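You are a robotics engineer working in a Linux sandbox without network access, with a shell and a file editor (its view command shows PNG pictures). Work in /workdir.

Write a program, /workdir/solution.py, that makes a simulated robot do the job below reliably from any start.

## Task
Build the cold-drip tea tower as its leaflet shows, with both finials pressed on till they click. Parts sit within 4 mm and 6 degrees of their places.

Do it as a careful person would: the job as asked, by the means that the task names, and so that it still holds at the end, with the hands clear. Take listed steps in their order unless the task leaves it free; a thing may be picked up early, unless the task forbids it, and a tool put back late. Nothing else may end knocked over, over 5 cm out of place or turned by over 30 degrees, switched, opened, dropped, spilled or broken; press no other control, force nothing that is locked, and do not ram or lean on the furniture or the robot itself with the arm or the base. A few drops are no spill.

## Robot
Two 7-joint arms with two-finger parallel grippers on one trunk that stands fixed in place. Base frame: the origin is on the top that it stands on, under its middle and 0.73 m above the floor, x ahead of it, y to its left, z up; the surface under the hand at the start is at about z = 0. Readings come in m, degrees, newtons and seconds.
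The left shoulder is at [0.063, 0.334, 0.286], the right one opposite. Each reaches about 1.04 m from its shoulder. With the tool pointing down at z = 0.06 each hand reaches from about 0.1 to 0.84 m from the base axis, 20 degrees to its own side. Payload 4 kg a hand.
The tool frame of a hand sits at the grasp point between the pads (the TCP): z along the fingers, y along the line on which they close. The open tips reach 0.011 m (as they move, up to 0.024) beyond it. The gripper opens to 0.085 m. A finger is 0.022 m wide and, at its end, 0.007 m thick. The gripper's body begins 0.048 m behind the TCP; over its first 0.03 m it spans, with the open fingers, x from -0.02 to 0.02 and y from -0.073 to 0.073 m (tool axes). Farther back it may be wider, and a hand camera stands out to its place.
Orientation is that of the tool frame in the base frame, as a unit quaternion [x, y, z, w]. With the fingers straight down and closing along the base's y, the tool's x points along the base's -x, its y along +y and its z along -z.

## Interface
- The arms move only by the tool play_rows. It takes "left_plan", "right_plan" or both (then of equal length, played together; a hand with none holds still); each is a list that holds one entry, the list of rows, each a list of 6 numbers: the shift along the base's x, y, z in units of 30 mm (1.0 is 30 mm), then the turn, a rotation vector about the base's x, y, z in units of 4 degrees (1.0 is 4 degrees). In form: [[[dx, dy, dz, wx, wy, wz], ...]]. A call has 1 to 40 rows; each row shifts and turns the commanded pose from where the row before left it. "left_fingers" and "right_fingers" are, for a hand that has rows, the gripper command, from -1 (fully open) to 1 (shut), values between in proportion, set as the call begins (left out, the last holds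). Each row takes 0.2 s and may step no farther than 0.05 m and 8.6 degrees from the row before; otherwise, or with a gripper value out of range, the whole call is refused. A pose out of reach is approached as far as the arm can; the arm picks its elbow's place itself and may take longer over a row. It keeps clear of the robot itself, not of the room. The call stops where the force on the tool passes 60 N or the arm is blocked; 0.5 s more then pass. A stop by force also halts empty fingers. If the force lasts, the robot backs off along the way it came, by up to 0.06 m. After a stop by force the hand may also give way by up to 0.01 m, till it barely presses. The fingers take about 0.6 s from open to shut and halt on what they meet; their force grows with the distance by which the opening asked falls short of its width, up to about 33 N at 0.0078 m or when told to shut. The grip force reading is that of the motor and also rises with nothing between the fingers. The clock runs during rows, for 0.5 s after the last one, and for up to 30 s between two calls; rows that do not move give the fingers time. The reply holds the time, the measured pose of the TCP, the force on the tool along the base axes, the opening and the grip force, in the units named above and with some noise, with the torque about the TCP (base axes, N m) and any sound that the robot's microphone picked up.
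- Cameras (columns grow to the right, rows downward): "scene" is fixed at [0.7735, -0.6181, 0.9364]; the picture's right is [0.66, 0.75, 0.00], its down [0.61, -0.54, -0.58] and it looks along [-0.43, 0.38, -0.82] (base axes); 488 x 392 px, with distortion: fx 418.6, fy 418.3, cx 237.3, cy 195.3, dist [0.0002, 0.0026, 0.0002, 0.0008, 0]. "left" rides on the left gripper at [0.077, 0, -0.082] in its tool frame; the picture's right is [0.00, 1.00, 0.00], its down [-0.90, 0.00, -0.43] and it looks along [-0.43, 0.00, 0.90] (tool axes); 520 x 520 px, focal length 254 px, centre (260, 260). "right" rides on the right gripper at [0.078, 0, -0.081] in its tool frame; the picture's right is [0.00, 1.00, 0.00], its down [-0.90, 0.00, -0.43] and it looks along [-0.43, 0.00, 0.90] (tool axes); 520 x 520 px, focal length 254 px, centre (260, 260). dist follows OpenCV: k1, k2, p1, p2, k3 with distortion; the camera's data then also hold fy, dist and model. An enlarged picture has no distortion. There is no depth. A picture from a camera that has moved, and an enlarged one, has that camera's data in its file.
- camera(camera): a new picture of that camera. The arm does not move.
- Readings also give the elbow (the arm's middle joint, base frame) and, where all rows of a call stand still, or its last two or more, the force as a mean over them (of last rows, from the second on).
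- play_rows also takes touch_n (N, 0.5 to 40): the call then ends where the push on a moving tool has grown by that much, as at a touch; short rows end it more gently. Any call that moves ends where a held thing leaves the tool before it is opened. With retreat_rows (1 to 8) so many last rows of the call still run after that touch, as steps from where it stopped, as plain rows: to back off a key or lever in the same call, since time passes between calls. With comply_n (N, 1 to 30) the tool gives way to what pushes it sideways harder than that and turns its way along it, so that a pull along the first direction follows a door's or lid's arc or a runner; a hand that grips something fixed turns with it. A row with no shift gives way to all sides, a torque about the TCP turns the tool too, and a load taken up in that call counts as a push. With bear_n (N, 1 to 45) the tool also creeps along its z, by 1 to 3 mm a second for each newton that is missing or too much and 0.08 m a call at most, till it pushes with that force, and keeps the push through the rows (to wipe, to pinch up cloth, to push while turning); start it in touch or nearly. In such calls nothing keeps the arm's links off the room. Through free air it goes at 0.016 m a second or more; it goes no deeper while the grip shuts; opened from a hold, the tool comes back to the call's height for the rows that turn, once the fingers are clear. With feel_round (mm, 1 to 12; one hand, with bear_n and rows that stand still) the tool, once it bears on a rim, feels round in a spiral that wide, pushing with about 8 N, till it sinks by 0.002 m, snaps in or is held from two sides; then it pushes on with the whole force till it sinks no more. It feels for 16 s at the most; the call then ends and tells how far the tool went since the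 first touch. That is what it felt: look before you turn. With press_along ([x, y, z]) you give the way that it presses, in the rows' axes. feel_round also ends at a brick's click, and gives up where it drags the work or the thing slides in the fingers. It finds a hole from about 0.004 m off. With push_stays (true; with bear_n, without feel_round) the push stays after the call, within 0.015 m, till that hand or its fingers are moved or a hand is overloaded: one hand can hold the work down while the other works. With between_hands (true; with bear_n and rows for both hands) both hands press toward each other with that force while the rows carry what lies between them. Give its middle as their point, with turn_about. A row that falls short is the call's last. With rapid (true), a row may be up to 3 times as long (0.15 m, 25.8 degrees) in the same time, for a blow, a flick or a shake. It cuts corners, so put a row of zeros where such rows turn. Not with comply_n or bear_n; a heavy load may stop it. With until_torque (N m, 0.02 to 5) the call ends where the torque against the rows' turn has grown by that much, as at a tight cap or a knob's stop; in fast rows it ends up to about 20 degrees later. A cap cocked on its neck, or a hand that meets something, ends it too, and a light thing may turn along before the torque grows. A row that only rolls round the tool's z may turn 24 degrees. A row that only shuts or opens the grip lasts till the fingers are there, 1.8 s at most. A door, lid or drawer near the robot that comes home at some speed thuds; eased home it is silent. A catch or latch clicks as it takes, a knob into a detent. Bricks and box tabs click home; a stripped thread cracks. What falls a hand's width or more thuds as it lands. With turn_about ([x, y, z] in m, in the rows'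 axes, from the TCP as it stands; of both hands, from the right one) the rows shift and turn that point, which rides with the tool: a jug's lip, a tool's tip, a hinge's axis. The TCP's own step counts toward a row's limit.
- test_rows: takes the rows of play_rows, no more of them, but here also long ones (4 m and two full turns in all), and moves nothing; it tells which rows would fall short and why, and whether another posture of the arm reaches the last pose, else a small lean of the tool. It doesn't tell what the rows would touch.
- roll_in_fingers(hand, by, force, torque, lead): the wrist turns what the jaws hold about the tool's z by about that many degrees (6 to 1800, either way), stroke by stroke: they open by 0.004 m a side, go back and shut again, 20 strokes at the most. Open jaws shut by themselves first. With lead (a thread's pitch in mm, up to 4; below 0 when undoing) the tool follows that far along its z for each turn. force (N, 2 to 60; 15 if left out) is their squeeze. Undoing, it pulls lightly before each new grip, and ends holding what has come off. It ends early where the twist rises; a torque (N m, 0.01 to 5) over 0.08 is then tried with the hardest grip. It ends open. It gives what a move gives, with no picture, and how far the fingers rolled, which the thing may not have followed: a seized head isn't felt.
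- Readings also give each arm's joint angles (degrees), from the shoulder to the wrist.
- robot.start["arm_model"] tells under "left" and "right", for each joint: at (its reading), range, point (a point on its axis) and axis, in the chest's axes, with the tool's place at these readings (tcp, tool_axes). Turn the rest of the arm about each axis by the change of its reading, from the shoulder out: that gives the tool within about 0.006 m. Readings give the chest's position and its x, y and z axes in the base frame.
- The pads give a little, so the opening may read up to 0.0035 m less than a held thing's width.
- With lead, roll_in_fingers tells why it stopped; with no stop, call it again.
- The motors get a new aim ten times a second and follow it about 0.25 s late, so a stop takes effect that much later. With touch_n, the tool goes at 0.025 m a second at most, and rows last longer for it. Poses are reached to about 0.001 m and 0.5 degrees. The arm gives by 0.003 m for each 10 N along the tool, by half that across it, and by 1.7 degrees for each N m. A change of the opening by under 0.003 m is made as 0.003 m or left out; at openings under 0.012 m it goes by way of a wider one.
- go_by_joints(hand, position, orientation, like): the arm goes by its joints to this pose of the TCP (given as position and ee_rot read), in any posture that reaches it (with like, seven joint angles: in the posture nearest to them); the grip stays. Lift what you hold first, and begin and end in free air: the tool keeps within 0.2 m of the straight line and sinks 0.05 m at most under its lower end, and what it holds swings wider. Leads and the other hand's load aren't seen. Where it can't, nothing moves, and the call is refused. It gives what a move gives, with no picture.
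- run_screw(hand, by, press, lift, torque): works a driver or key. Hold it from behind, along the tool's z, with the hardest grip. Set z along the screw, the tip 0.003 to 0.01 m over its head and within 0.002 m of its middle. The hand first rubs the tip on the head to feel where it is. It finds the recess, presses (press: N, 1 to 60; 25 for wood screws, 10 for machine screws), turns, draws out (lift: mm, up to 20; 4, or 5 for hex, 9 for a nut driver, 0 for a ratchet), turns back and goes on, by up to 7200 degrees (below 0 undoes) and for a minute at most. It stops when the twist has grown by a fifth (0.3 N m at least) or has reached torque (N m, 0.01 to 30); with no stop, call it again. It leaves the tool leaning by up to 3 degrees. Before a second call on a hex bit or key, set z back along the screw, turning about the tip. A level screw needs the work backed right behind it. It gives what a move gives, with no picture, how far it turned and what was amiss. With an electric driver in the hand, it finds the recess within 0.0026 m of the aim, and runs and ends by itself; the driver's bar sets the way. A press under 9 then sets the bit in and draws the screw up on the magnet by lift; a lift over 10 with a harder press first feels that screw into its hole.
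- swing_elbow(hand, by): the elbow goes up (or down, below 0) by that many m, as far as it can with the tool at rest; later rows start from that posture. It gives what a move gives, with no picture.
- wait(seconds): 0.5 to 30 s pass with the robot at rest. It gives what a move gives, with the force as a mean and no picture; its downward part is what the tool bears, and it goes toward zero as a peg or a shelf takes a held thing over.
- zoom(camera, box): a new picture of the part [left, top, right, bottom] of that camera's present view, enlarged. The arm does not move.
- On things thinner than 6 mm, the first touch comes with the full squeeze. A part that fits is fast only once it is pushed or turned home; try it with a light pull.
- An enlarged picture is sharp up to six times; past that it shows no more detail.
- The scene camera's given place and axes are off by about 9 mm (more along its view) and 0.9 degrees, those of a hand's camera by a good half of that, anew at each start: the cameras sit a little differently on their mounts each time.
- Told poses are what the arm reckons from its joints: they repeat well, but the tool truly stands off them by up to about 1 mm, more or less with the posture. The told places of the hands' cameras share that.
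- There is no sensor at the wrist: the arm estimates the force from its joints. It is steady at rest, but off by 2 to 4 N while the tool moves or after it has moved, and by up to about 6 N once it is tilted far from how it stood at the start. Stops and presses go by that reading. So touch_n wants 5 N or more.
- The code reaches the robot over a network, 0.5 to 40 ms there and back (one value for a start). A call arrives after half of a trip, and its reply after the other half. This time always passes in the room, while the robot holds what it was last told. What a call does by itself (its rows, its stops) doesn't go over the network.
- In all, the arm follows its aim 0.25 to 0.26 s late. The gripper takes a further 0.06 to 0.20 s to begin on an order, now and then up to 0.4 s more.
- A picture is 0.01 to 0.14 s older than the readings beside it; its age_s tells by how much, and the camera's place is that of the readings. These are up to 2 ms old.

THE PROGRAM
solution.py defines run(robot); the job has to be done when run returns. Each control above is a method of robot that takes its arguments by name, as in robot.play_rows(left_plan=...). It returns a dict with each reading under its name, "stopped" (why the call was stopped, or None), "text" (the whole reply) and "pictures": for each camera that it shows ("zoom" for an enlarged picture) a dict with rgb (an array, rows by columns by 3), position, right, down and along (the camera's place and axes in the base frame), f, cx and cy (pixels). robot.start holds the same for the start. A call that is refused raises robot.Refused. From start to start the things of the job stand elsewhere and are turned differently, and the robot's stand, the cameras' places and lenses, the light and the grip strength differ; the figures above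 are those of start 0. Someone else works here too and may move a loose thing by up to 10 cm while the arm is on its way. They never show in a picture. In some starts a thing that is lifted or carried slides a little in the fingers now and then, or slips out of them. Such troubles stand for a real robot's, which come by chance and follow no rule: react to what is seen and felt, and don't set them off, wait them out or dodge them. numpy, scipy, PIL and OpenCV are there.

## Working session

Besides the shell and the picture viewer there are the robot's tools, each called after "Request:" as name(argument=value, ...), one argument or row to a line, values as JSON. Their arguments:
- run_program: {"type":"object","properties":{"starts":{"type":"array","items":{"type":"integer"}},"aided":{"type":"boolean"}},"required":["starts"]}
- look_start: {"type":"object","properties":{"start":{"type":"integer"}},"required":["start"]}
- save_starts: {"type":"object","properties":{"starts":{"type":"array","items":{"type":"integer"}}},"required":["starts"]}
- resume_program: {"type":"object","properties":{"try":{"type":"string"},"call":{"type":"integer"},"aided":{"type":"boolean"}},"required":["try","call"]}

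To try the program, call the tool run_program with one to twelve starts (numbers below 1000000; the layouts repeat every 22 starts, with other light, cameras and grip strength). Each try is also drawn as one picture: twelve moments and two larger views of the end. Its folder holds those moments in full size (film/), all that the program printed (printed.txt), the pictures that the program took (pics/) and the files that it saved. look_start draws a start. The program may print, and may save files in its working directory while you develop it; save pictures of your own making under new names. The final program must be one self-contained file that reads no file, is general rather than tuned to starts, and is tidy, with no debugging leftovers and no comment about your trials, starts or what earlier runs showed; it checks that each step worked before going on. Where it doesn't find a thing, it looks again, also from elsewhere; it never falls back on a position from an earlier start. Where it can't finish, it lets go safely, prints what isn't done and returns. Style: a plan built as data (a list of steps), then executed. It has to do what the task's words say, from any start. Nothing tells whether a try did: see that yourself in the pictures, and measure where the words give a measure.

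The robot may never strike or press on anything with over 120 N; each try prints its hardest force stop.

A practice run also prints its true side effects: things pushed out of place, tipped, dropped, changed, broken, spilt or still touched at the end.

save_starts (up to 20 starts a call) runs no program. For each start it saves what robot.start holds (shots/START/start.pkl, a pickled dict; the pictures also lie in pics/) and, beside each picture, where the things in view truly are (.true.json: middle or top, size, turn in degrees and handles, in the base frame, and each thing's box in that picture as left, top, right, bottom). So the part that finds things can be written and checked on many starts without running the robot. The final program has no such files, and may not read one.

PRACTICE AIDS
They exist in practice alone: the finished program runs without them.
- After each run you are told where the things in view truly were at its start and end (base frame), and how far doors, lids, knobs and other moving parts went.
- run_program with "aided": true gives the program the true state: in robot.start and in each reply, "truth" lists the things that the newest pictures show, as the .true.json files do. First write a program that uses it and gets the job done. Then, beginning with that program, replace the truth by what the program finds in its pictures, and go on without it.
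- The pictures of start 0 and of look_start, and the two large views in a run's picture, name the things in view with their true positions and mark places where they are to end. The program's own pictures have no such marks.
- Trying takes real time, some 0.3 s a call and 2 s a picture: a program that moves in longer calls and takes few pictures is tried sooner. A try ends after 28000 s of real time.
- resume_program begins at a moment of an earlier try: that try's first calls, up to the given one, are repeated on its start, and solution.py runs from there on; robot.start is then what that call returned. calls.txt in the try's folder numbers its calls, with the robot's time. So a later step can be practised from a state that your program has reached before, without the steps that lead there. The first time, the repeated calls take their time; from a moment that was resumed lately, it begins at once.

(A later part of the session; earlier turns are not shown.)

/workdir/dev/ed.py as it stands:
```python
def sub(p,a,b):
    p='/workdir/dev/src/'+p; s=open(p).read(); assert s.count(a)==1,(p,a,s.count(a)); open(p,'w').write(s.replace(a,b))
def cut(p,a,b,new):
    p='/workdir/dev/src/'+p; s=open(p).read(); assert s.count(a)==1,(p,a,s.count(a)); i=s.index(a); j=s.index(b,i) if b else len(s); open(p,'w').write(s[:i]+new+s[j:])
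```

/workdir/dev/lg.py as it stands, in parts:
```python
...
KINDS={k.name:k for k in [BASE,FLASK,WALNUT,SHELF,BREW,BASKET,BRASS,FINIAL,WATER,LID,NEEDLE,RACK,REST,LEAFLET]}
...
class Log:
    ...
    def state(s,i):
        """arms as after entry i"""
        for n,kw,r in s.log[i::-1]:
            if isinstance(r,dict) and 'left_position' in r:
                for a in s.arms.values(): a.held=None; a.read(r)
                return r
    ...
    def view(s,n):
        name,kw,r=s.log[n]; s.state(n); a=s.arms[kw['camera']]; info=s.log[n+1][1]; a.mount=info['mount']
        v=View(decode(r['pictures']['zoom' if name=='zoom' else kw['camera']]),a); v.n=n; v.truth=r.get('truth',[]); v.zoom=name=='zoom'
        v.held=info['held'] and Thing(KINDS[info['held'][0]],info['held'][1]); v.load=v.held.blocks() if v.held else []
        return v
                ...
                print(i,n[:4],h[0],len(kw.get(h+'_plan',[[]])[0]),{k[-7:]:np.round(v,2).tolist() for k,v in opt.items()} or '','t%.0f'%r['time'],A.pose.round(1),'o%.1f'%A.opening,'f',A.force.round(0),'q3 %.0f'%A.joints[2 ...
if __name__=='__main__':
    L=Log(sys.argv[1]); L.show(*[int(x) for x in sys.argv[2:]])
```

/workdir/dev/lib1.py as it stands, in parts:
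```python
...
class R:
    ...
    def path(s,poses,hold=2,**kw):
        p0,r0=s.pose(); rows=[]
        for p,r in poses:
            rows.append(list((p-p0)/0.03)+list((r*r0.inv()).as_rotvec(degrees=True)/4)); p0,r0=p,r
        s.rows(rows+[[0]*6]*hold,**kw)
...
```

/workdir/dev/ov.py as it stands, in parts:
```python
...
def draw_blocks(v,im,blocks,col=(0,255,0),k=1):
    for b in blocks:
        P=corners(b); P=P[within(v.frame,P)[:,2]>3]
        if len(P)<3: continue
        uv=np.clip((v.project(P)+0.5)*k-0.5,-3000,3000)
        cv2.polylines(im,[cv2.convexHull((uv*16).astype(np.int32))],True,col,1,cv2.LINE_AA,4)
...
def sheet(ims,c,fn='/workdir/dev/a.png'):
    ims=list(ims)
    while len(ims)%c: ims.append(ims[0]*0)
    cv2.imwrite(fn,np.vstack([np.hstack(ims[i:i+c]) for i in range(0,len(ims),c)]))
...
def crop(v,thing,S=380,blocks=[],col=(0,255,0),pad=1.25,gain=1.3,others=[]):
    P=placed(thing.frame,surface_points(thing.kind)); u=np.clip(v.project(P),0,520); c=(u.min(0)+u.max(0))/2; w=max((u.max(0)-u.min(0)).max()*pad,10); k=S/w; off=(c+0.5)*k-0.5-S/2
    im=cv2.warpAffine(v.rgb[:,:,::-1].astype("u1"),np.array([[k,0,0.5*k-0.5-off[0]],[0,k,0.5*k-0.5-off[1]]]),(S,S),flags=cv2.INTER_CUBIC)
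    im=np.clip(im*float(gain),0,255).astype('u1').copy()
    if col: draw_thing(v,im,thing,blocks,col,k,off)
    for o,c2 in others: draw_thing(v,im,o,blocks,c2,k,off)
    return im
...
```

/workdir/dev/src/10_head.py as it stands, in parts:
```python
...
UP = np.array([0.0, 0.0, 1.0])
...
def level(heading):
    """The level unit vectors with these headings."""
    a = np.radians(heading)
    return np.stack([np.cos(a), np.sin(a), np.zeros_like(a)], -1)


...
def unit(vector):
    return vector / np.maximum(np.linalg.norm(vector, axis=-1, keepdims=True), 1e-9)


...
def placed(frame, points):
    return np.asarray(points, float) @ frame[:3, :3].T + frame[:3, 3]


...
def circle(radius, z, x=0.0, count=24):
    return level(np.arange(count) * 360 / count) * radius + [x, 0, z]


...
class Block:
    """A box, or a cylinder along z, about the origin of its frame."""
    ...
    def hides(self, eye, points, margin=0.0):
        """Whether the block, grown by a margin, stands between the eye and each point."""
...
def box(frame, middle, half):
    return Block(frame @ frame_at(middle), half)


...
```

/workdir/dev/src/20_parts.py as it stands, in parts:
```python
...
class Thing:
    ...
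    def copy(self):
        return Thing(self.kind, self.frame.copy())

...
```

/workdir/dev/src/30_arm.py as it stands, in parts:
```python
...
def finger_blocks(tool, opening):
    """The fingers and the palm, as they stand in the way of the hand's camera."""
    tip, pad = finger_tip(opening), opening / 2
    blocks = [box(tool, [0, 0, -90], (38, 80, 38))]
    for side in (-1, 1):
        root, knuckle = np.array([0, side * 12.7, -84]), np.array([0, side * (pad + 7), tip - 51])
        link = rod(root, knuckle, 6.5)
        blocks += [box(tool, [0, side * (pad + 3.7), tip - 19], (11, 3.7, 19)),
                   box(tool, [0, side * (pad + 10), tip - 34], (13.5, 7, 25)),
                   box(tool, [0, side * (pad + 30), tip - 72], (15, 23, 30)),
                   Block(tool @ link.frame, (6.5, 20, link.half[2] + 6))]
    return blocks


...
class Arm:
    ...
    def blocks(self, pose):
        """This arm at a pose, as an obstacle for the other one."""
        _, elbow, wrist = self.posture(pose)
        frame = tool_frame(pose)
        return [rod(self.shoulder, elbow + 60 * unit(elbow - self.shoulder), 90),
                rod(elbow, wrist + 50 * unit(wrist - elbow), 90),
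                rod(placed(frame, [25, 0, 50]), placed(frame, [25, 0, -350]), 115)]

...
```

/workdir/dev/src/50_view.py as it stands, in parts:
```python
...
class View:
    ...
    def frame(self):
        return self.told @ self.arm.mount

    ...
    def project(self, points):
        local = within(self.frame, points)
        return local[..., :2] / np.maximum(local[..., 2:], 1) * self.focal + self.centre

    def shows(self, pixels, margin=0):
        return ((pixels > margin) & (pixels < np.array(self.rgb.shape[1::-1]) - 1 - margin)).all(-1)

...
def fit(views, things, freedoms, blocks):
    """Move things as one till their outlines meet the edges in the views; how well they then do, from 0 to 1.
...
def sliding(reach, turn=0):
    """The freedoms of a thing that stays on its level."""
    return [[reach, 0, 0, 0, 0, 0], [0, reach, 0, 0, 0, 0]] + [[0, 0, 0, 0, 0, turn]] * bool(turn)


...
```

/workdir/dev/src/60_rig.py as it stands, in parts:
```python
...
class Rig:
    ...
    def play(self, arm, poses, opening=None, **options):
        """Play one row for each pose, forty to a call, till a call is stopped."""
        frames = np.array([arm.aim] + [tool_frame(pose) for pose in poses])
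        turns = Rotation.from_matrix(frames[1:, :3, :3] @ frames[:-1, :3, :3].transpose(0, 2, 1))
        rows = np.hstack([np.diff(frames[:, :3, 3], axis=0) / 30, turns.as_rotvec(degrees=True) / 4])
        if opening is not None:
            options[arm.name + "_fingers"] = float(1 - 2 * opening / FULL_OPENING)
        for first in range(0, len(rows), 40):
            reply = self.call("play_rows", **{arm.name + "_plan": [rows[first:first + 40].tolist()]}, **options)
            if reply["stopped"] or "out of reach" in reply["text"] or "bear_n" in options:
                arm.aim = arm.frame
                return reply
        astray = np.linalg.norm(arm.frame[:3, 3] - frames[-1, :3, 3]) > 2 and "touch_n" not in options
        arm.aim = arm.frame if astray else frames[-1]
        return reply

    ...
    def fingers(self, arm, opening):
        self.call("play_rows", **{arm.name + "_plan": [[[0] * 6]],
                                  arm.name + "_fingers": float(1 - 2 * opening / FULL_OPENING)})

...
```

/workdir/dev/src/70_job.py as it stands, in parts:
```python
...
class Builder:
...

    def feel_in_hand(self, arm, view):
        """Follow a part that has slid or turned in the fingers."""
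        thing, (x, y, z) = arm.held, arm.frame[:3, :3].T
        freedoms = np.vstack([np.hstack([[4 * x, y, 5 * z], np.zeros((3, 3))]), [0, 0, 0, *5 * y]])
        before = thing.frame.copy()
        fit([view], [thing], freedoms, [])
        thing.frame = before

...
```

View /workdir/runs/018_start24/film.png

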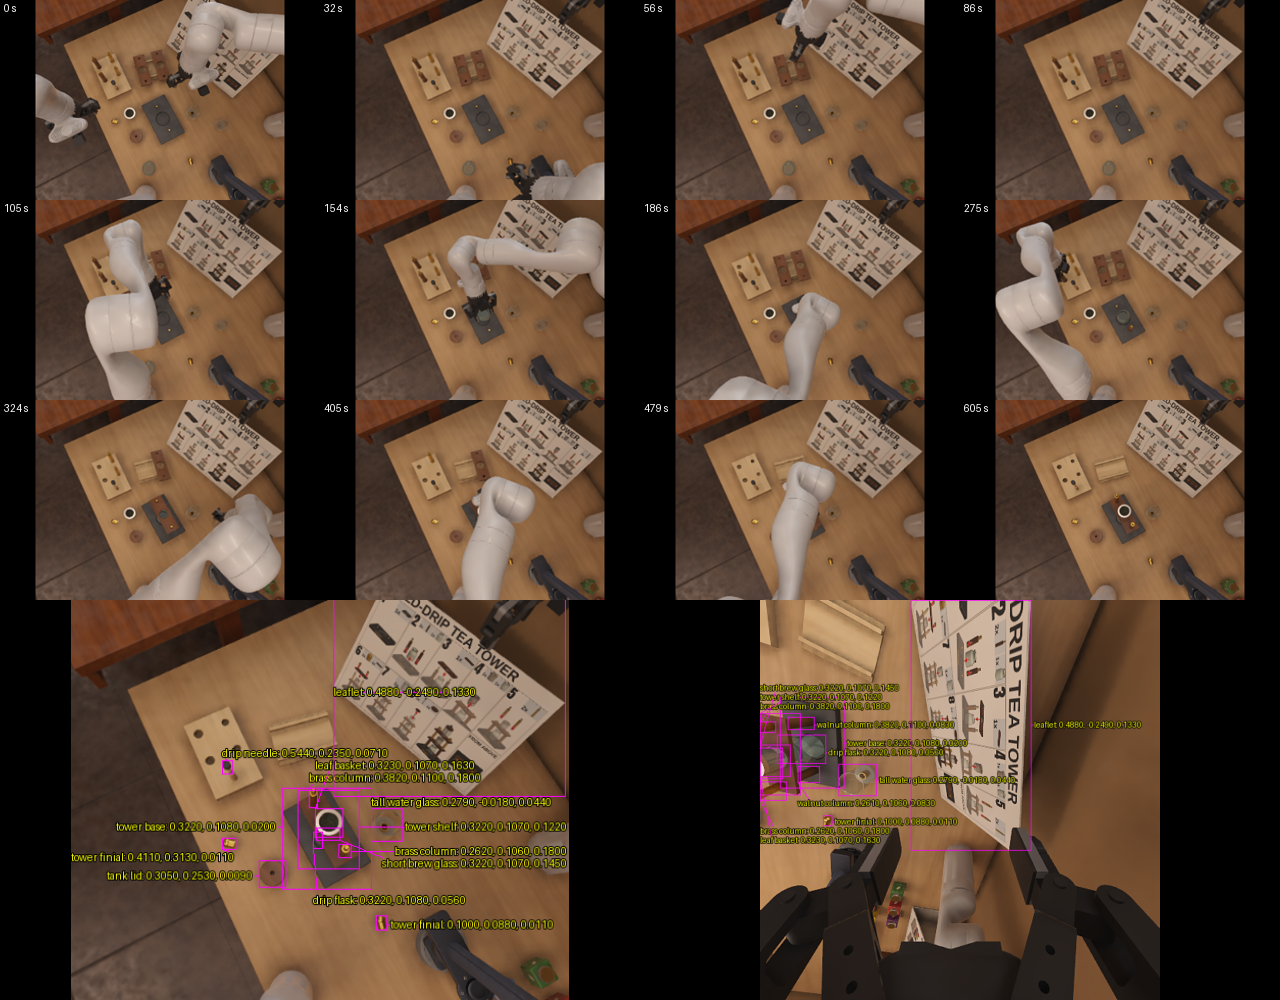

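```bash
cd /workdir/dev; cat > held.py <<'EOF'
from lg import *
def near(truth,th):
    c=[t for t in truth if t['name'] in NAMES and NAMES[t['name']].name==th.kind.name]
    if not c: return None
    return min(c,key=lambda t:np.linalg.norm(np.array(t['centre'])*1000-th.middle))
def report(run):
    L=Log(run); line=''
    for i,(n,kw,r) in enumerate(L.log):
        if n=='mark' and kw['name'] in('seat','press'):
            print(line); line='%d %s:'%(i,kw['arg'][9:].replace('seat the ','')[:18])
        if n=='fit' and kw['who'] in('pick','feel_in_hand','inspect'):
            th=Thing(KINDS[kw['kinds'][0]],kw['before'][0]); th2=Thing(th.kind,kw['after'][0])
            t=near(L.log[kw['views'][-1]][2].get('truth',[]),th)
            if t is None: line+=' | %s unseen'%kw['who'][:4]; continue
            c=np.array(t['centre'])*1000
            a=L.state(i); 
            line+=' | %s q%.2f true%s fit%s tl%.0f'%(kw['who'][:4],kw['q'],(c-th.middle).round(1),(th2.middle-th.middle).round(1),t['tilt'])
        if n=='play_rows' and 'touch_n' in kw and r['stopped']: line+=' STOP'
        if n=='setback': line+=' !!'+kw['text'][-30:]
    print(line)
if __name__=='__main__':
    for run in sys.argv[1:]: print('=====',run); report(run)
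EOF
python held.py 018_start24 018_start25 018_start26 | sed 's/  */ /g;s/\[ /[/g;s/ \]/]/g'; python - <<'EOF'
import sys; sys.path.insert(0,'/workdir/dev')
from lg import *
L=Log('018_start24'); print(L.log[170][2]['truth'][:2])
EOF
```

```text
===== 018_start24

94 flask: | pick q0.49 true[2.6 -1.1 0.] fit[0. 0.3 0.] tl0 | feel q0.67 true[2.5 -1. -0.1] fit[3. 0.8 1.9] tl0 STOP | insp q0.56 true[0.1 -1. 0.] fit[-1.5 -0.7 0.] tl0
139 walnut column (fir: | pick q0.80 true[-0.3 -0.8 0.5] fit[-1.6 0.3 0.] tl0 | feel q0.84 true[0.3 1.3 -6.7] fit[-0.5 -0.4 -3.7] tl0 STOP !! did not go down onto its seat
181 walnut column (fir: | feel q0.72 true[0.4 0.8 -5.6] fit[1.7 -1.1 -3.3] tl1 STOP !! did not go down onto its seat
202 walnut column (fir: | feel q0.84 true[0.8 0.5 -3.4] fit[0.3 -1. -2.8] tl1 STOP | insp q0.93 true[-0.3 0.3 0.5] fit[-0.1 -1.8 0.] tl0
225 walnut column (sec: | pick q0.69 true[0.4 0.4 0.5] fit[0.4 -1.3 0.] tl1 | feel q0.68 true[0.9 0.7 -0.5] fit[-0.8 0.1 -1.8] tl0 STOP | insp q0.92 true[0.4 1.3 0.5] fit[0.4 -0.3 0.] tl0
267 shelf: | pick q0.73 true[-1.2 -0.9 0.] fit[-1.2 -1.5 -0.] tl0 | feel q0.76 true[-0.9 1.4 0.3] fit[0.2 -0.2 1.2] tl0 STOP | insp q0.75 true[-0.2 2.4 0.] fit[-0.5 1.1 0.] tl0
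310 brew glass: | pick q0.73 true[-0.8 1.2 0.] fit[0. -0. 0.] tl0 | feel q0.74 true[-1.4 1.3 -0.] fit[-0.9 0.5 -0.9] tl0 STOP | insp q0.77 true[0.1 0.6 0.] fit[0.4 -0.7 0.] tl0
353 leaf basket: | pick q0.75 true[1.3 -0.2 0.5] fit[-0.7 0.4 0.] tl0 | feel q0.81 true[1.5 -1. 0.1] fit[-0.5 -1.1 -0.1] tl0 STOP | insp q0.82 true[2.2 -1.1 0.5] fit[0.8 0.1 0.] tl0
397 brass column (firs: | pick q0.72 true[-0.5 -0.2 0.] fit[-0.8 -1.6 0.] tl1 | feel q0.75 true[-0.2 1.7 -0.8] fit[-3.7 -0. -3.5] tl1 STOP | insp q0.92 true[-1.1 2.4 0.] fit[-0.9 0.9 0.] tl0
440 brass column (seco: | pick q0.76 true[-0.2 -0.5 0.] fit[-1.5 -1.2 0.] tl0 | feel q0.77 true[1.3 1.8 -0.2] fit[-1.3 0.6 -2.2] tl0 STOP | insp q0.87 true[1. 1.5 0.] fit[0.7 -0.2 0.] tl0
482 shelf: | pick q0.73 true[-0.7 0.4 0.] fit[-0.1 -0.7 0.] tl0 | feel q0.77 true[-1.2 0.9 -4.5] fit[-0.9 -0.5 -2.8] tl0 STOP !! did not go down onto its seat
523 shelf: | feel q0.78 true[-1. 2. -3.9] fit[-0.2 -0. -2.4] tl0 STOP !! did not go down onto its seat
544 shelf: | feel q0.77 true[-1. 1.4 -3.6] fit[-0.3 -0. -2.6] tl0 STOP !! did not go down onto its seat
565 shelf: | feel q0.78 true[-0.7 1.6 -4.] fit[-0.5 -0.2 -2.9] tl1 STOP !! did not go down onto its seat
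586 shelf: | feel q0.77 true[-0.9 1.4 -3.9] fit[-0.5 -0.2 -2.5] tl0 STOP !! did not go down onto its seat
607 shelf: | feel q0.77 true[-0.9 2. -4.3] fit[-0.2 0.2 -2.5] tl0 STOP !! did not go down onto its seat
===== 018_start25

95 flask: | pick q0.58 true[0.5 -1.5 0.] fit[1.7 0.7 0.] tl0 | feel q0.69 true[-1.4 -1.3 -0.5] fit[-0.3 0.6 0.7] tl0 STOP | insp q0.64 true[-0.8 -2.3 0.] fit[0.2 -1.4 0.] tl0
138 walnut column (fir: | pick q0.81 true[2.3 -0.8 0.5] fit[0.3 -0.3 0.] tl0 | feel q0.87 true[0.5 0.9 0.8] fit[0.1 0.6 1.1] tl0 STOP | insp q0.90 true[-1.3 -0.5 0.5] fit[-1. -0.8 0.] tl0
181 walnut column (sec: | pick q0.66 true[0.4 -0.1 0.5] fit[-0.4 0.3 0.] tl1 | feel q0.71 true[0.3 1.7 0.8] fit[0.5 1. 2.] tl1 STOP | insp q0.88 true[-0.4 -0.1 0.5] fit[-0.1 -0.1 0.] tl0
223 shelf: | pick q0.64 true[-0.1 0.2 0.] fit[0.1 0.3 0.] tl0 | feel q0.77 true[-1.5 0.6 0.3] fit[-1. 0.6 1.3] tl0 STOP | insp q0.80 true[0.2 0.8 0.] fit[0.7 0.6 0.] tl0
266 brew glass: | pick q0.62 true[-0.8 0. 0.] fit[0.3 0.8 0.] tl0 | feel q0.64 true[-0.7 -1.1 -2.] fit[-0.6 -1. -2.3] tl0 STOP | insp q0.72 true[-0.2 -2.2 0.] fit[0.7 -0.7 0.] tl0
309 leaf basket: | pick q0.70 true[-0.6 0.8 0.5] fit[-0.7 0.7 0.] tl0 | feel q0.73 true[0.9 -0.4 0.6] fit[0.9 -0.7 0.6] tl1 STOP | insp q0.72 true[0.6 0.1 0.5] fit[0.1 -0.6 0.] tl0
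352 brass column (firs: | pick q0.81 true[1.8 -1. 0.] fit[-0. -0.1 0.] tl0 | feel q0.91 true[0.5 0.3 -0.7] fit[-0.1 0.2 0.1] tl1 STOP | insp q0.87 true[0.4 0.6 0.] fit[0.2 0.3 0.] tl0
394 brass column (seco: | pick q0.80 true[0.6 -0.4 0.] fit[-1.1 0. 0.] tl0 | feel q0.91 true[1.3 1.7 0.5] fit[1.7 2.1 3.6] tl0 STOP | insp q0.87 true[0.9 1.4 0.] fit[1.2 1. 0.] tl0
436 shelf: | pick q0.61 true[-1.2 -0.1 0.] fit[-0.4 -0.3 0.] tl0 | feel q0.72 true[-0.9 0.2 -0.1] fit[-0.2 -0. 0.] tl0 STOP | insp q0.79 true[-0.3 -0.3 0.] fit[-1.3 -0.9 0.] tl0
479 finial (first): | pick q0.73 true[2. 0.3 0.4] fit[2.2 -0. -0.] tl85 | feel q0.76 true[0.8 0.2 0.4] fit[5.1 3.4 3.1] tl169 STOP | insp q0.41 true[45.5 34.7 -60.] fit[-2.7 -0.9 0.] tl85
538 press the finial (: STOP !!the finial did not click
555 press the finial (: STOP !!the finial did not click
571 press the finial (: STOP !!the finial did not click
587 press the finial (: STOP !!the finial did not click
603 press the finial (: STOP !!the finial did not click
619 press the finial (: STOP !!the finial did not click
===== 018_start26

89 flask: | pick q0.59 true[0. 1.4 0.] fit[-1.2 0.3 0.] tl0 | feel q0.71 true[1.7 0.9 -5.4] fit[-0.1 -0.4 -4.6] tl0 STOP !! did not go down onto its seat
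131 flask: | feel q0.69 true[1.3 0.7 -6.] fit[0.2 -0.5 -5.] tl0 STOP !! did not go down onto its seat
152 flask: | feel q0.55 true[1.3 0.2 -13.1] fit[0.9 0.9 -7.3] tl0 STOP !! did not go down onto its seat
173 flask: | feel q0.54 true[1.2 0.3 -12.5] fit[1.2 0.6 -6.2] tl0 STOP !! did not go down onto its seat
194 flask: | feel q0.48 true[1. 0.5 -12.3] fit[1.7 2.6 -2.1] tl0 STOP !! did not go down onto its seat
215 flask: | feel q0.53 true[1.4 0.8 -12.9] fit[1. 1.2 -6.5] tl0 STOP !! did not go down onto its seat
[{'name': 'tower base', 'centre': [0.32, 0.11, 0.02], 'size': [0.2, 0.12, 0.04], 'yaw': 180.0, 'tilt': 0, 'foot_top_z': [0.0, 0.04]}, {'name': 'drip flask', 'centre': [0.321, 0.11, 0.056], 'size': [0.058, 0.058, 0.08], 'yaw': -140.0, 'tilt': 0, 'foot_top_z': [0.016, 0.096]}]
```

```bash
cd /workdir/dev; python held.py 018_start22 018_start27 018_start28 017_start23 | sed 's/  */ /g;s/\[ /[/g;s/ \]/]/g'; python lg.py 018_start28 | awk '/## seat/{p=1} p' | cut -c1-260 | sed -n 20,42p
```

```text
===== 018_start22

97 flask: | pick q0.49 true[1.4 -0.2 0.] fit[0.8 0.5 0.] tl0 | feel q0.63 true[0.9 0. -0.6] fit[0.4 -0.2 2.5] tl0 STOP | insp q0.56 true[0.7 -1. 0.] fit[-2. 0.6 0.] tl0
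139 walnut column (fir: | pick q0.81 true[-0.9 -0.6 0.5] fit[-0.1 0.3 0.] tl0 | feel q0.86 true[-1.1 -1. 0.7] fit[0.1 -0.4 2.1] tl1 STOP | insp q0.92 true[-0.7 -1.6 0.5] fit[0.7 -0.5 0.] tl0
182 walnut column (sec: | pick q0.85 true[-0.8 -0.6 0.5] fit[-0. 0.3 0.] tl0 | feel q0.88 true[-0.9 -1.5 0.8] fit[-0.1 -0.2 1.4] tl0 STOP | insp q0.92 true[-0.4 -0.6 0.5] fit[-0.2 -0.3 0.] tl0
224 shelf: | pick q0.74 true[-0.9 1.3 0.] fit[0.7 1.3 0.] tl0 | feel q0.80 true[-1.3 -0.3 0.5] fit[-0. -0.3 1.] tl0 STOP | insp q0.81 true[-0.3 -0.1 0.] fit[-0.3 1.3 0.] tl0
267 brew glass: | pick q0.70 true[-0.9 -2. 0.] fit[-1.5 -0.7 0.] tl0 | feel q0.70 true[1. 0.3 -0.5] fit[-0.6 1.4 -1.2] tl0 STOP | insp q0.78 true[-0. -1.4 0.] fit[-0.2 -0.5 0.] tl0
311 leaf basket: | pick q0.78 true[0.7 -1.5 0.5] fit[0.5 -0.4 0.] tl0 | feel q0.84 true[-0.6 -0.7 0.4] fit[-0.8 0.2 -0.2] tl0 STOP | insp q0.82 true[-0.3 -0.3 0.5] fit[0.6 1. 0.] tl0
355 brass column (firs: | pick q0.75 true[-0.9 -0.3 0.] fit[-1.1 0.8 0.] tl0 | feel q0.88 true[0.6 -0.9 -0.1] fit[1.7 -1.2 3.2] tl0 STOP | insp q0.89 true[-0.8 -1.7 0.] fit[0.4 -0.2 0.] tl0
397 brass column (seco: | pick q0.81 true[-0.8 -0.6 0.] fit[-0.6 1. 0.] tl0 | feel q0.90 true[0.1 -2.1 0.] fit[0.8 -0.5 0.7] tl0 STOP | insp q0.91 true[-0.1 -1.8 0.] fit[0.4 -0.6 0.] tl0
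439 shelf: | pick q0.71 true[-1. -0.3 0.] fit[0.3 0.4 0.] tl0 !!the base is not where it was
472 shelf: !!the base is not where it was
484 shelf: | feel q0.73 true[-1.4 0. 0.3] fit[-0.8 0.6 1.5] tl0 STOP | insp q0.78 true[-0.3 -0.5 0.] fit[0.5 0.1 0.] tl0
507 finial (first): | pick q0.79 true[-0.6 -0. 0.4] fit[-0.2 0.7 0.] tl85 | feel q0.86 true[-0.2 -1. 0.] fit[0.1 -0.7 -0.3] tl1 STOP | insp q0.46 true[-0.8 0.8 0.] fit[-0. 1.5 0.] tl0
552 press the finial (: STOP
561 finial (second): | pick q0.82 true[1.3 2.6 0.4] fit[-1. 1.4 0.] tl85 | feel q0.78 true[0.6 -0.4 -2.6] fit[-2.3 -2.7 -0.6] tl0 STOP | insp q0.82 true[1.6 -0.2 0.] fit[0.9 1.4 0.] tl0
608 press the finial (: STOP
617 water glass: | pick q0.66 true[0.8 -2. 0.] fit[-0.7 -1.1 0.] tl0 | feel q0.71 true[0.6 -1.4 -0.2] fit[0.1 -0.6 0.7] tl0 STOP | insp q0.76 true[1.2 -1.8 0.] fit[-0.1 -0.7 0.] tl0
659 lid: | pick q0.69 true[0.6 -2.1 0.] fit[-0.4 -0.8 0.] tl0 | feel q0.75 true[1.4 -1.3 0.4] fit[0.1 -0.9 -0.1] tl0 | insp q0.83 true[1.2 -1.9 0.] fit[0.7 -1.2 0.] tl0
701 drip needle: | pick q0.56 true[1.7 -0.8 0.] fit[-0.7 -0.4 0.] tl1 | feel q0.73 true[0.8 -1.7 0.4] fit[0.3 -1.5 -4.7] tl1 STOP | insp q0.81 true[1.6 -1. 0.] fit[0.9 -2.2 0.] tl2
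===== 018_start27

95 flask: | pick q0.57 true[1. 0.6 0.] fit[0.5 -0.3 0.] tl0 | feel q0.72 true[0.5 0.8 -0.5] fit[0.9 0.4 1.6] tl0 STOP | insp q0.59 true[0.8 0.8 0.] fit[0.6 0.8 0.] tl0
139 walnut column (fir: | pick q0.73 true[1.2 2. 0.5] fit[-0.8 1.5 0.] tl1 | feel q0.82 true[1.7 -1.1 0.6] fit[-0.8 -1.1 1.] tl0 STOP | insp q0.93 true[2.4 -1.1 0.5] fit[0.3 -0.2 0.] tl0
182 walnut column (sec: | pick q0.83 true[2.4 1.1 0.5] fit[-0.2 0.4 0.] tl0 | feel q0.91 true[1.6 -0.7 0.] fit[-1.7 0.1 -0.6] tl0 STOP | insp q0.93 true[1.3 -0.9 0.5] fit[-0.5 0.3 0.] tl0
225 shelf: | pick q0.66 true[2.5 -0.8 0.] fit[0.2 -0.1 0.] tl0 | feel q0.76 true[2.2 -1. 0.4] fit[0.1 0.2 1.7] tl0 STOP | insp q0.79 true[2.9 -1.4 0.] fit[-0.1 -0.7 0.] tl0
268 brew glass: | pick q0.76 true[1.7 -2. 0.] fit[-0.4 -0.6 0.] tl0 | feel q0.70 true[2. -0.6 0.8] fit[-1.7 0.6 -2.5] tl0 STOP | insp q0.75 true[2.3 -0.3 0.] fit[0.8 0.1 0.] tl0
310 leaf basket: | pick q0.77 true[0.8 -1. 0.5] fit[-1. 0. 0.] tl0 | feel q0.79 true[1.2 0.4 0.7] fit[-1.7 1.9 -0.3] tl1 STOP | insp q0.71 true[1.8 1. 0.5] fit[-0.5 1.4 0.] tl0
353 brass column (firs: | pick q0.87 true[2.7 -0.9 0.] fit[-0.1 -0.4 0.] tl0 | feel q0.90 true[2.6 0.5 -0.3] fit[1.6 0.6 3.1] tl0 STOP | insp q0.90 true[2.8 -0.5 0.] fit[0.4 0.4 0.] tl0
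395 brass column (seco: | pick q0.82 true[2.7 0.4 0.] fit[-0.8 0.5 0.] tl0 | feel q0.90 true[3.1 0.2 0.6] fit[1.1 0.2 2.3] tl0 STOP | insp q0.93 true[3.8 -0.7 0.] fit[1. 0.2 0.] tl0
442 shelf: | pick q0.71 true[1.4 -0.2 0.] fit[-1. 1.1 -0.] tl0 | feel q0.78 true[3.3 -0. 0.] fit[0.3 0. 1.2] tl0 STOP | insp q0.79 true[3. -0.1 0.] fit[0.6 -0.3 0.] tl0
485 finial (first): !! clear path for the right hand
492 finial (first): !! clear path for the right hand
497 finial (first): !! clear path for the right hand
502 finial (first): !! clear path for the right hand
507 finial (first): !! clear path for the right hand
512 finial (first): !! clear path for the right hand
===== 018_start28

94 flask: | pick q0.51 true[1.3 -1.1 0.] fit[-2.7 0.4 0.] tl0 | feel q0.64 true[3.6 1.6 -0.1] fit[4.1 2.9 1.9] tl0 STOP !!hand was held up: out of reach
140 flask: !!no flask was found
144 flask: !!no flask was found
148 flask: !!no flask was found
152 flask: !!no flask was found
156 flask: !!no flask was found
===== 017_start23

93 flask: !!no flask was found
129 flask: | pick q0.61 true[0.3 -0.7 0.] fit[1.8 0.3 0.] tl0 | feel q0.72 true[-0.3 -1.4 -0.1] fit[1.2 -0.9 1.7] tl0 STOP | insp q0.61 true[-0.9 -1.2 0.] fit[1. -0.6 0.] tl0
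173 walnut column (fir: | pick q0.72 true[0.2 0.4 0.5] fit[0.6 1.6 0.] tl0 | feel q0.82 true[-0.4 -1.3 0.2] fit[1.2 -0.2 2.9] tl0 STOP | insp q0.92 true[-0.5 -1.4 0.5] fit[-0.3 -0.3 0.] tl0
215 walnut column (sec: | pick q0.83 true[0.5 0.5 0.5] fit[1.2 0.7 0.] tl0 | feel q0.91 true[-1. 0.6 0.4] fit[-0.5 1.9 0.8] tl0 STOP | insp q0.92 true[-1.6 -1. 0.5] fit[-0.1 0.9 0.] tl0
258 shelf: | pick q0.76 true[-1.6 -0.1 0.] fit[-0.2 0.8 0.] tl0 | feel q0.72 true[-1.9 -1. 0.7] fit[-0.1 0.2 0.7] tl0 STOP | insp q0.78 true[-1.5 -1.3 0.] fit[-0.6 -0. 0.] tl0
301 brew glass: | pick q0.68 true[-0.6 1.4 0.] fit[-0.6 -0.1 0.] tl0 | feel q0.71 true[0.8 0.6 -0.2] fit[-0. -0.7 -0.9] tl0 | insp q0.73 true[1. 1.2 0.] fit[0.9 0.3 0.] tl0
344 leaf basket: | pick q0.74 true[1.1 -2.2 0.5] fit[1.9 -0. 0.] tl0 | feel q0.70 true[0.1 -2.5 0.6] fit[1.5 -1.1 3.3] tl0 STOP | insp q0.75 true[0.3 -2.1 0.5] fit[0.7 -0.6 0.] tl0
387 brass column (firs: | pick q0.82 true[-0.6 0. 0.] fit[-1. 1.8 0.] tl0 | feel q0.87 true[0.7 -1.3 -0.1] fit[1.3 -0.5 2.1] tl0 STOP | insp q0.89 true[-0.1 -1.2 0.] fit[0.9 -0. 0.] tl0
429 brass column (seco: | pick q0.74 true[-0.2 -0.2 0.] fit[0.8 0.7 0.] tl0 | feel q0.83 true[-0.6 -0.8 0.3] fit[-1.5 1.1 -0.4] tl0 STOP | insp q0.91 true[-0.5 -1. 0.] fit[0.3 -0.2 0.] tl0
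471 shelf: | pick q0.78 true[-1.1 -0.9 0.] fit[-0.4 1. -0.] tl0 | feel q0.75 true[-0.9 -0.8 -0.] fit[-0.3 0.5 2.1] tl0 STOP | insp q0.79 true[-1.3 -1.2 0.] fit[-1.1 0.2 0.] tl0
514 finial (first): | pick q0.77 true[-0.4 -0.5 0.4] fit[-0.1 0.8 0.] tl85 | feel q0.84 true[-0.9 -0.2 1.1] fit[-0.3 0. 2.5] tl1 | insp q0.82 true[-2.2 -1.5 0.] fit[-0.2 -0.6 0.] tl0
559 press the finial (: STOP
567 finial (second): | pick q0.71 true[-1.2 1.9 0.4] fit[-1.3 -1. 0.] tl85 | pick q0.62 true[-1. 1.8 0.5] fit[3. -2.3 0.] tl84 | feel q0.66 true[-0.7 1.1 4.6] fit[0.9 -0.6 -7.2] tl5 | insp q0.69 true[0.9 -0.5 0.] fit[3.2 -4. 0.] tl0
655 press the finial (: !!hand was held up: out of reach
666 press the finial (: STOP !!the finial did not click
677 press the finial (: !!hand was held up: out of reach
688 press the finial (: !!hand was held up: out of reach
699 press the finial (: STOP !!the finial did not click
710 press the finial (: !!hand was held up: out of reach
117 ## line_up 
118 play r 18  t150 [354.5 114.3 123.7  49.9  15. ] o57.9 f [ 1. -0.  2.] q3 -15  
119 zoom right [106, 0, 434, 328]
121    fit sight_tower base 1 q 0.78 [-0.   3.3  0. ] [ 0.   0.  -0.2]
122 play r 2  t151 [354.2 117.3  98.6  49.9  15. ] o57.9 f [ 1. -1.  1.] q3 -15  
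123 zoom right [91, 0, 454, 363]
125    fit sight_tower base 1 q 0.79 [ 0.2 -0.2  0. ] [ 0.  0. -0.]
126 zoom right [127, 197, 370, 440]
128    fit line_up base 1 q 0.78 [-0.1  0.2  0. ] [0. 0. 0.]
129    fit feel_in_hand flask 1 q 0.64 [3.9 2.6 1.9] [-0.1  0.5  0. ]
130 play r 1  t152 [354.5 117.   81.2  49.9  15. ] o57.9 f [ 2. -2.  2.] q3 -15  
131 play r 7 {'touch_n': 8} t154 [353.4 117.2  72.9  49.9  15. ] o57.9 f [ 1. -2.  3.] q3 -15 stopped in row 6 (right hand): the force on the to 
132 play r 3 {'bear_n': 8, 'l_round': 4, 's_along': [0, 0, -1]} t171 [346.6 111.4  70.3  53.2  13.9] o57.9 f [ 7.  5. 10.] q3 -15  ['the right tool went since the first touch: [-0.0068, -0.006, -0.0025]']
133 ## let_go 
134 play r 1 {'fingers': -0.79} t172 [346.6 111.4  70.2  53.1  13.9] o76.5 f [0. 0. 2.] q3 -15  
135 play r 4  t173 [340.  107.1 123.   53.2  15.2] o76.5 f [-0. -1.  1.] q3 -16  
136 !! {'text': 'the right hand was held up: out of reach', 'where': ['seat', 'let_go', 'slide', 'arrive']}
137 ## recover the right hand was held up: out of reach
138 play r 13 {'touch_n': 15} t176 [340.3 107.2 183.   53.1  15.2] o76.5 f [-1. -0.  0.] q3 -16  
139 ## search 
140 ## seat panel 2: seat the flask
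141 !! {'text': 'no flask was found', 'where': ['seat', 'fetch']}
142 ## recover no flask was found
```

```bash
cd /workdir/dev; cat > fits.py <<'EOF'
from held import *
from dims import group_stats
RUNS=sorted(p.split('/')[-2] for p in glob.glob('/workdir/runs/01[78]_*/log.pkl'))
def fits(kind,whos,runs=None):
    for run in runs or RUNS:
        L=Log(run)
        for i,(n,kw,r) in enumerate(L.log):
            if n=='fit' and kw['kinds']==[kind.name] and kw['who'] in whos:
                v=L.view(kw['views'][-1]); 
                import copy; v.arm=copy.copy(v.arm)
                th=Thing(kind,kw['after'][0].copy())
                if kw['who'] in('pick','feel_in_hand'): v.load=[]
                yield run,i,kw,v,th,[Block(*b) for b in kw['blocks']]
if __name__=='__main__':
    k=globals()[sys.argv[1]]; whos=sys.argv[2].split(','); ims=[]
    for run,i,kw,v,th,bl in fits(k,whos,sys.argv[5:]):
        for col in ((None,(0,255,0)) if sys.argv[3]=='2' else ((0,255,0),) if sys.argv[3]=='1' else (None,)):
            im=crop(v,th,380,bl,col); cv2.putText(im,'%s %d %s %.2f'%(run[-2:],i,kw['who'][:4],kw['q']),(4,14),0,0.5,(255,255,0)); ims.append(im)
    sheet(ims[int(sys.argv[4]):][:12],4); print(len(ims))
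EOF
python fits.py FLASK pick 2 0 018_start22 018_start24 018_start25 018_start26 018_start27 018_start28
```

```text
12
```

View /workdir/dev/a.png

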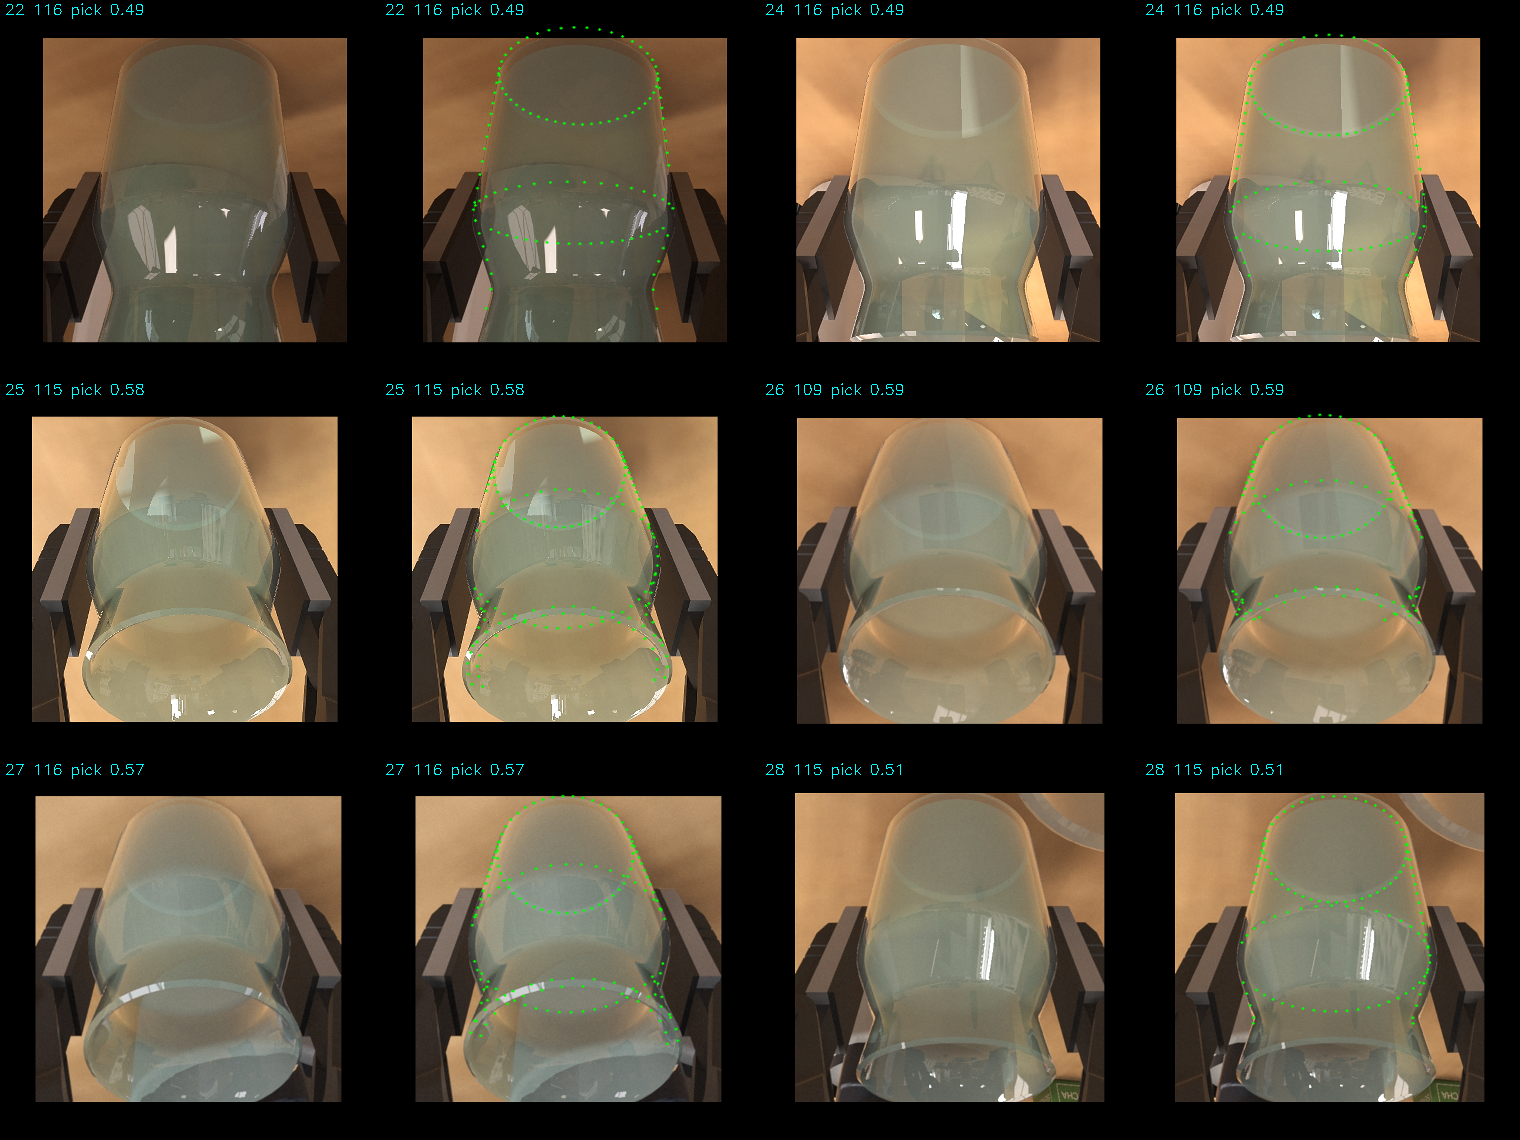

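```bash
cd /workdir/dev; cat > t8.py <<'EOF'
from fits import *
L=Log('018_start24'); ims=[]
n=[i for i,(a,kw,r) in enumerate(L.log) if a=='camera'][4]
for n,k in ((n,1.5),(114,1.5)):
    v=L.view(n); im=cv2.resize(np.clip(v.rgb[:,:,::-1]*1.8,0,255).astype('u1'),None,fx=k,fy=k)
    draw_blocks(v,im,v.fingers[:1],(0,255,0),k); draw_blocks(v,im,[box(v.tool,[0,0,-63],(20,73,15))],(0,0,255),k); draw_blocks(v,im,v.fingers[1:],(255,255,0),k); ims.append(im)
sheet(ims,2)
EOF
python t8.py
```

```text
(no output)
```

View /workdir/dev/a.png

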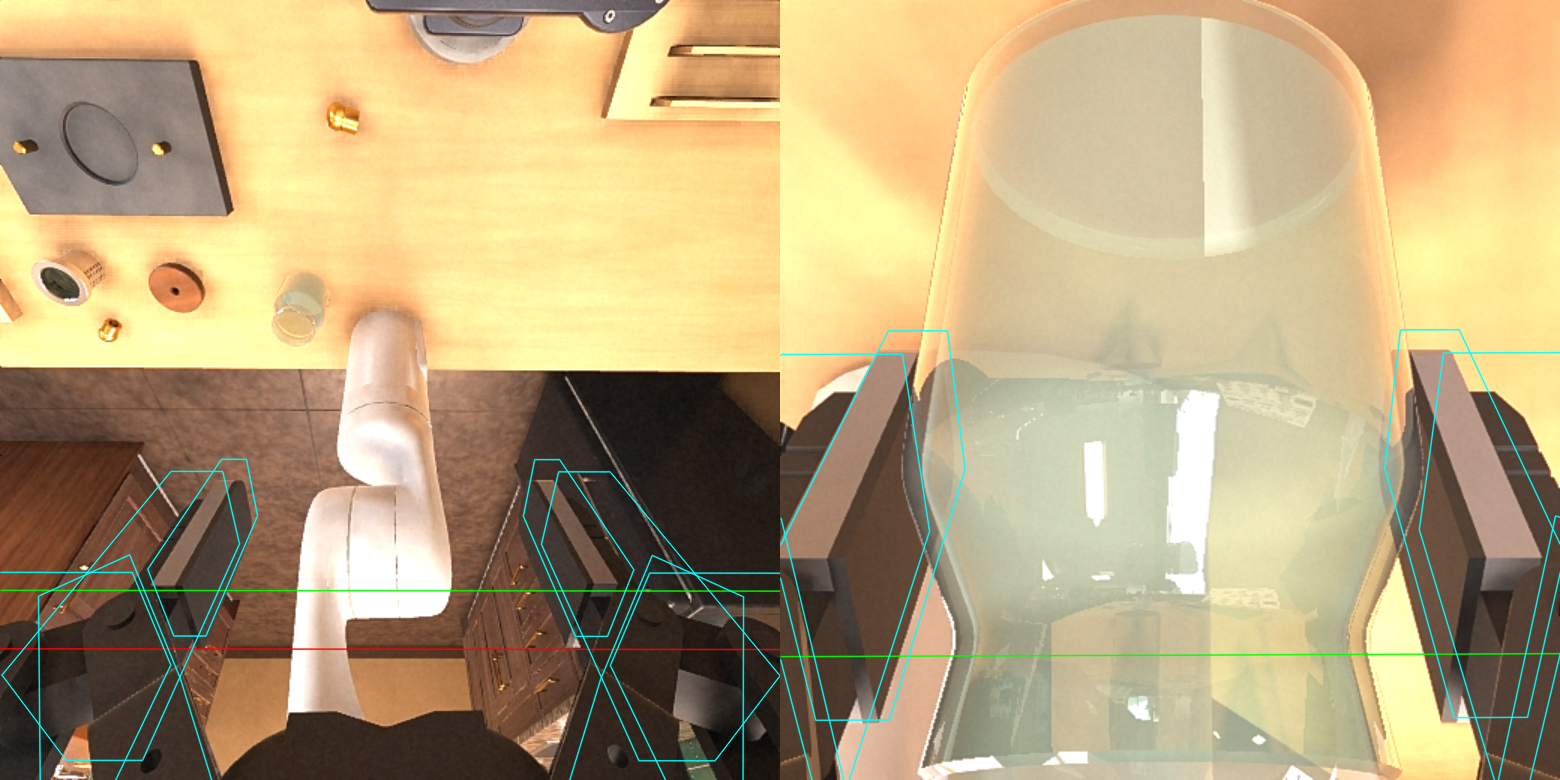

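```bash
cd /workdir/dev; python - <<'EOF'
from ed import *
sub('30_arm.py','blocks = [box(tool, [0, 0, -90], (38, 80, 38))]','blocks = [box(tool, [0, 0, -100], (38, 50, 37))]')
EOF
cat > hough.py <<'EOF'
from fits import *
def ring_map(v,th,bl,R,Z):
    g=cv2.GaussianBlur(np.log(v.rgb+10),None,1.2); gx=cv2.Sobel(g,cv2.CV_32F,1,0)/8; gy=cv2.Sobel(g,cv2.CV_32F,0,1)/8
    a=level(np.arange(40)*9.); out=np.zeros((len(Z),len(R))); cnt=out.copy()
    hand=v.fingers+v.load+bl+([] if th.kind.tint=='glass' else [])
    for j,z in enumerate(Z):
        P=placed(th.frame,R[:,None,None]*a+UP*z); T=np.cross(UP,a)@th.frame[:3,:3].T
        u=v.project(P); t=unit(v.project(P+T*0.1)-u); ok=v.shows(u,3)
        for b in hand: ok&=~b.hides(v.eye,P,0.5)
        if th.kind.tint!='glass':
            for b in th.blocks(min): ok&=~b.hides(v.eye,P,-1.0)
        u=u.astype('f4'); X=cv2.remap(gx,u,None,1); Y=cv2.remap(gy,u,None,1)
        s=np.linalg.norm(X*t[...,1:]-Y*t[...,:1],axis=2); s=s**2/(s**2+0.012**2)
        out[j]=(s*ok).sum(1); cnt[j]=ok.sum(1)
    return out,cnt
def show(k,whos=('sight','pick','feel_in_hand','inspect'),runs=None,n=40,H=760):
    R=np.arange(0.5,k.radius+4,0.25); Z=np.arange(-3,k.height+4,0.5); O=0;C=0
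    S=list(fits(k,whos,runs)); S=S[::max(1,len(S)//n)]
    for run,i,kw,v,th,bl in S:
        if th.upright and kw['who']=='feel_in_hand' : th.frame=kw['before'][0]
        fit([v],[th],sliding(1.5)+([[0,0,8,0,0,0]] if 0 else []),bl)
        o,c=ring_map(v,th,bl,R,Z); O=O+o; C=C+c
    M=O/(C+40); 
    from scipy.ndimage import maximum_filter
    pk=np.argwhere((M==maximum_filter(M,5))); pk=sorted(pk,key=lambda p:-M[tuple(p)])[:9]
    print(k.name,len(S),[(float(R[b]),float(Z[a]),round(float(M[a,b]),2)) for a,b in pk])
    sc=H/len(Z)*2; im=cv2.applyColorMap(np.clip(M/M.max()*255,0,255).astype('u1'),cv2.COLORMAP_INFERNO)[::-1]
    im=cv2.resize(im,(int(len(R)*sc/4),H),interpolation=cv2.INTER_CUBIC)
    for r,z,*_ in k.rings: cv2.circle(im,(int((r-R[0]+0.125)*sc),int(H-(z-Z[0]+0.25)*sc)),5,(255,255,0),1)
    return im
if __name__=='__main__':
    cv2.imwrite('a.png',np.hstack([show(globals()[k]) for k in sys.argv[1:]]))
EOF
time python hough.py FLASK BREW WATER BASKET
```

```text
flask 45 [(23.25, 81.0, 0.72), (29.25, 1.0, 0.7), (22.25, 81.5, 0.69), (28.25, -1.5, 0.67), (28.0, 2.5, 0.64), (29.0, 50.0, 0.63), (20.5, 66.5, 0.62), (21.25, 69.0, 0.6), (26.5, 1.5, 0.54)]
brew glass 30 [(2.0, 18.5, 0.93), (6.0, 18.5, 0.87), (25.25, 64.5, 0.83), (22.0, 64.0, 0.77), (22.0, 19.0, 0.74), (23.0, 65.0, 0.72), (25.25, 15.5, 0.71), (0.5, 16.0, 0.69), (18.0, 15.0, 0.65)]
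water glass 6 [(7.5, 31.5, 0.85), (2.75, 23.5, 0.84), (2.5, 22.0, 0.84), (4.25, 30.5, 0.84), (9.5, 32.5, 0.83), (5.75, 25.0, 0.83), (3.25, 19.5, 0.82), (6.5, 35.5, 0.8), (2.0, 37.5, 0.79)]
leaf basket 30 [(18.25, 46.5, 0.94), (19.25, 48.0, 0.94), (25.75, 48.0, 0.93), (21.25, 3.5, 0.82), (26.0, 38.0, 0.78), (25.0, 45.0, 0.73), (19.25, -2.0, 0.71), (6.75, 46.5, 0.53), (1.5, 50.5, 0.52)]
real	8m33.870s
user	8m28.353s
sys	0m0.619s
```

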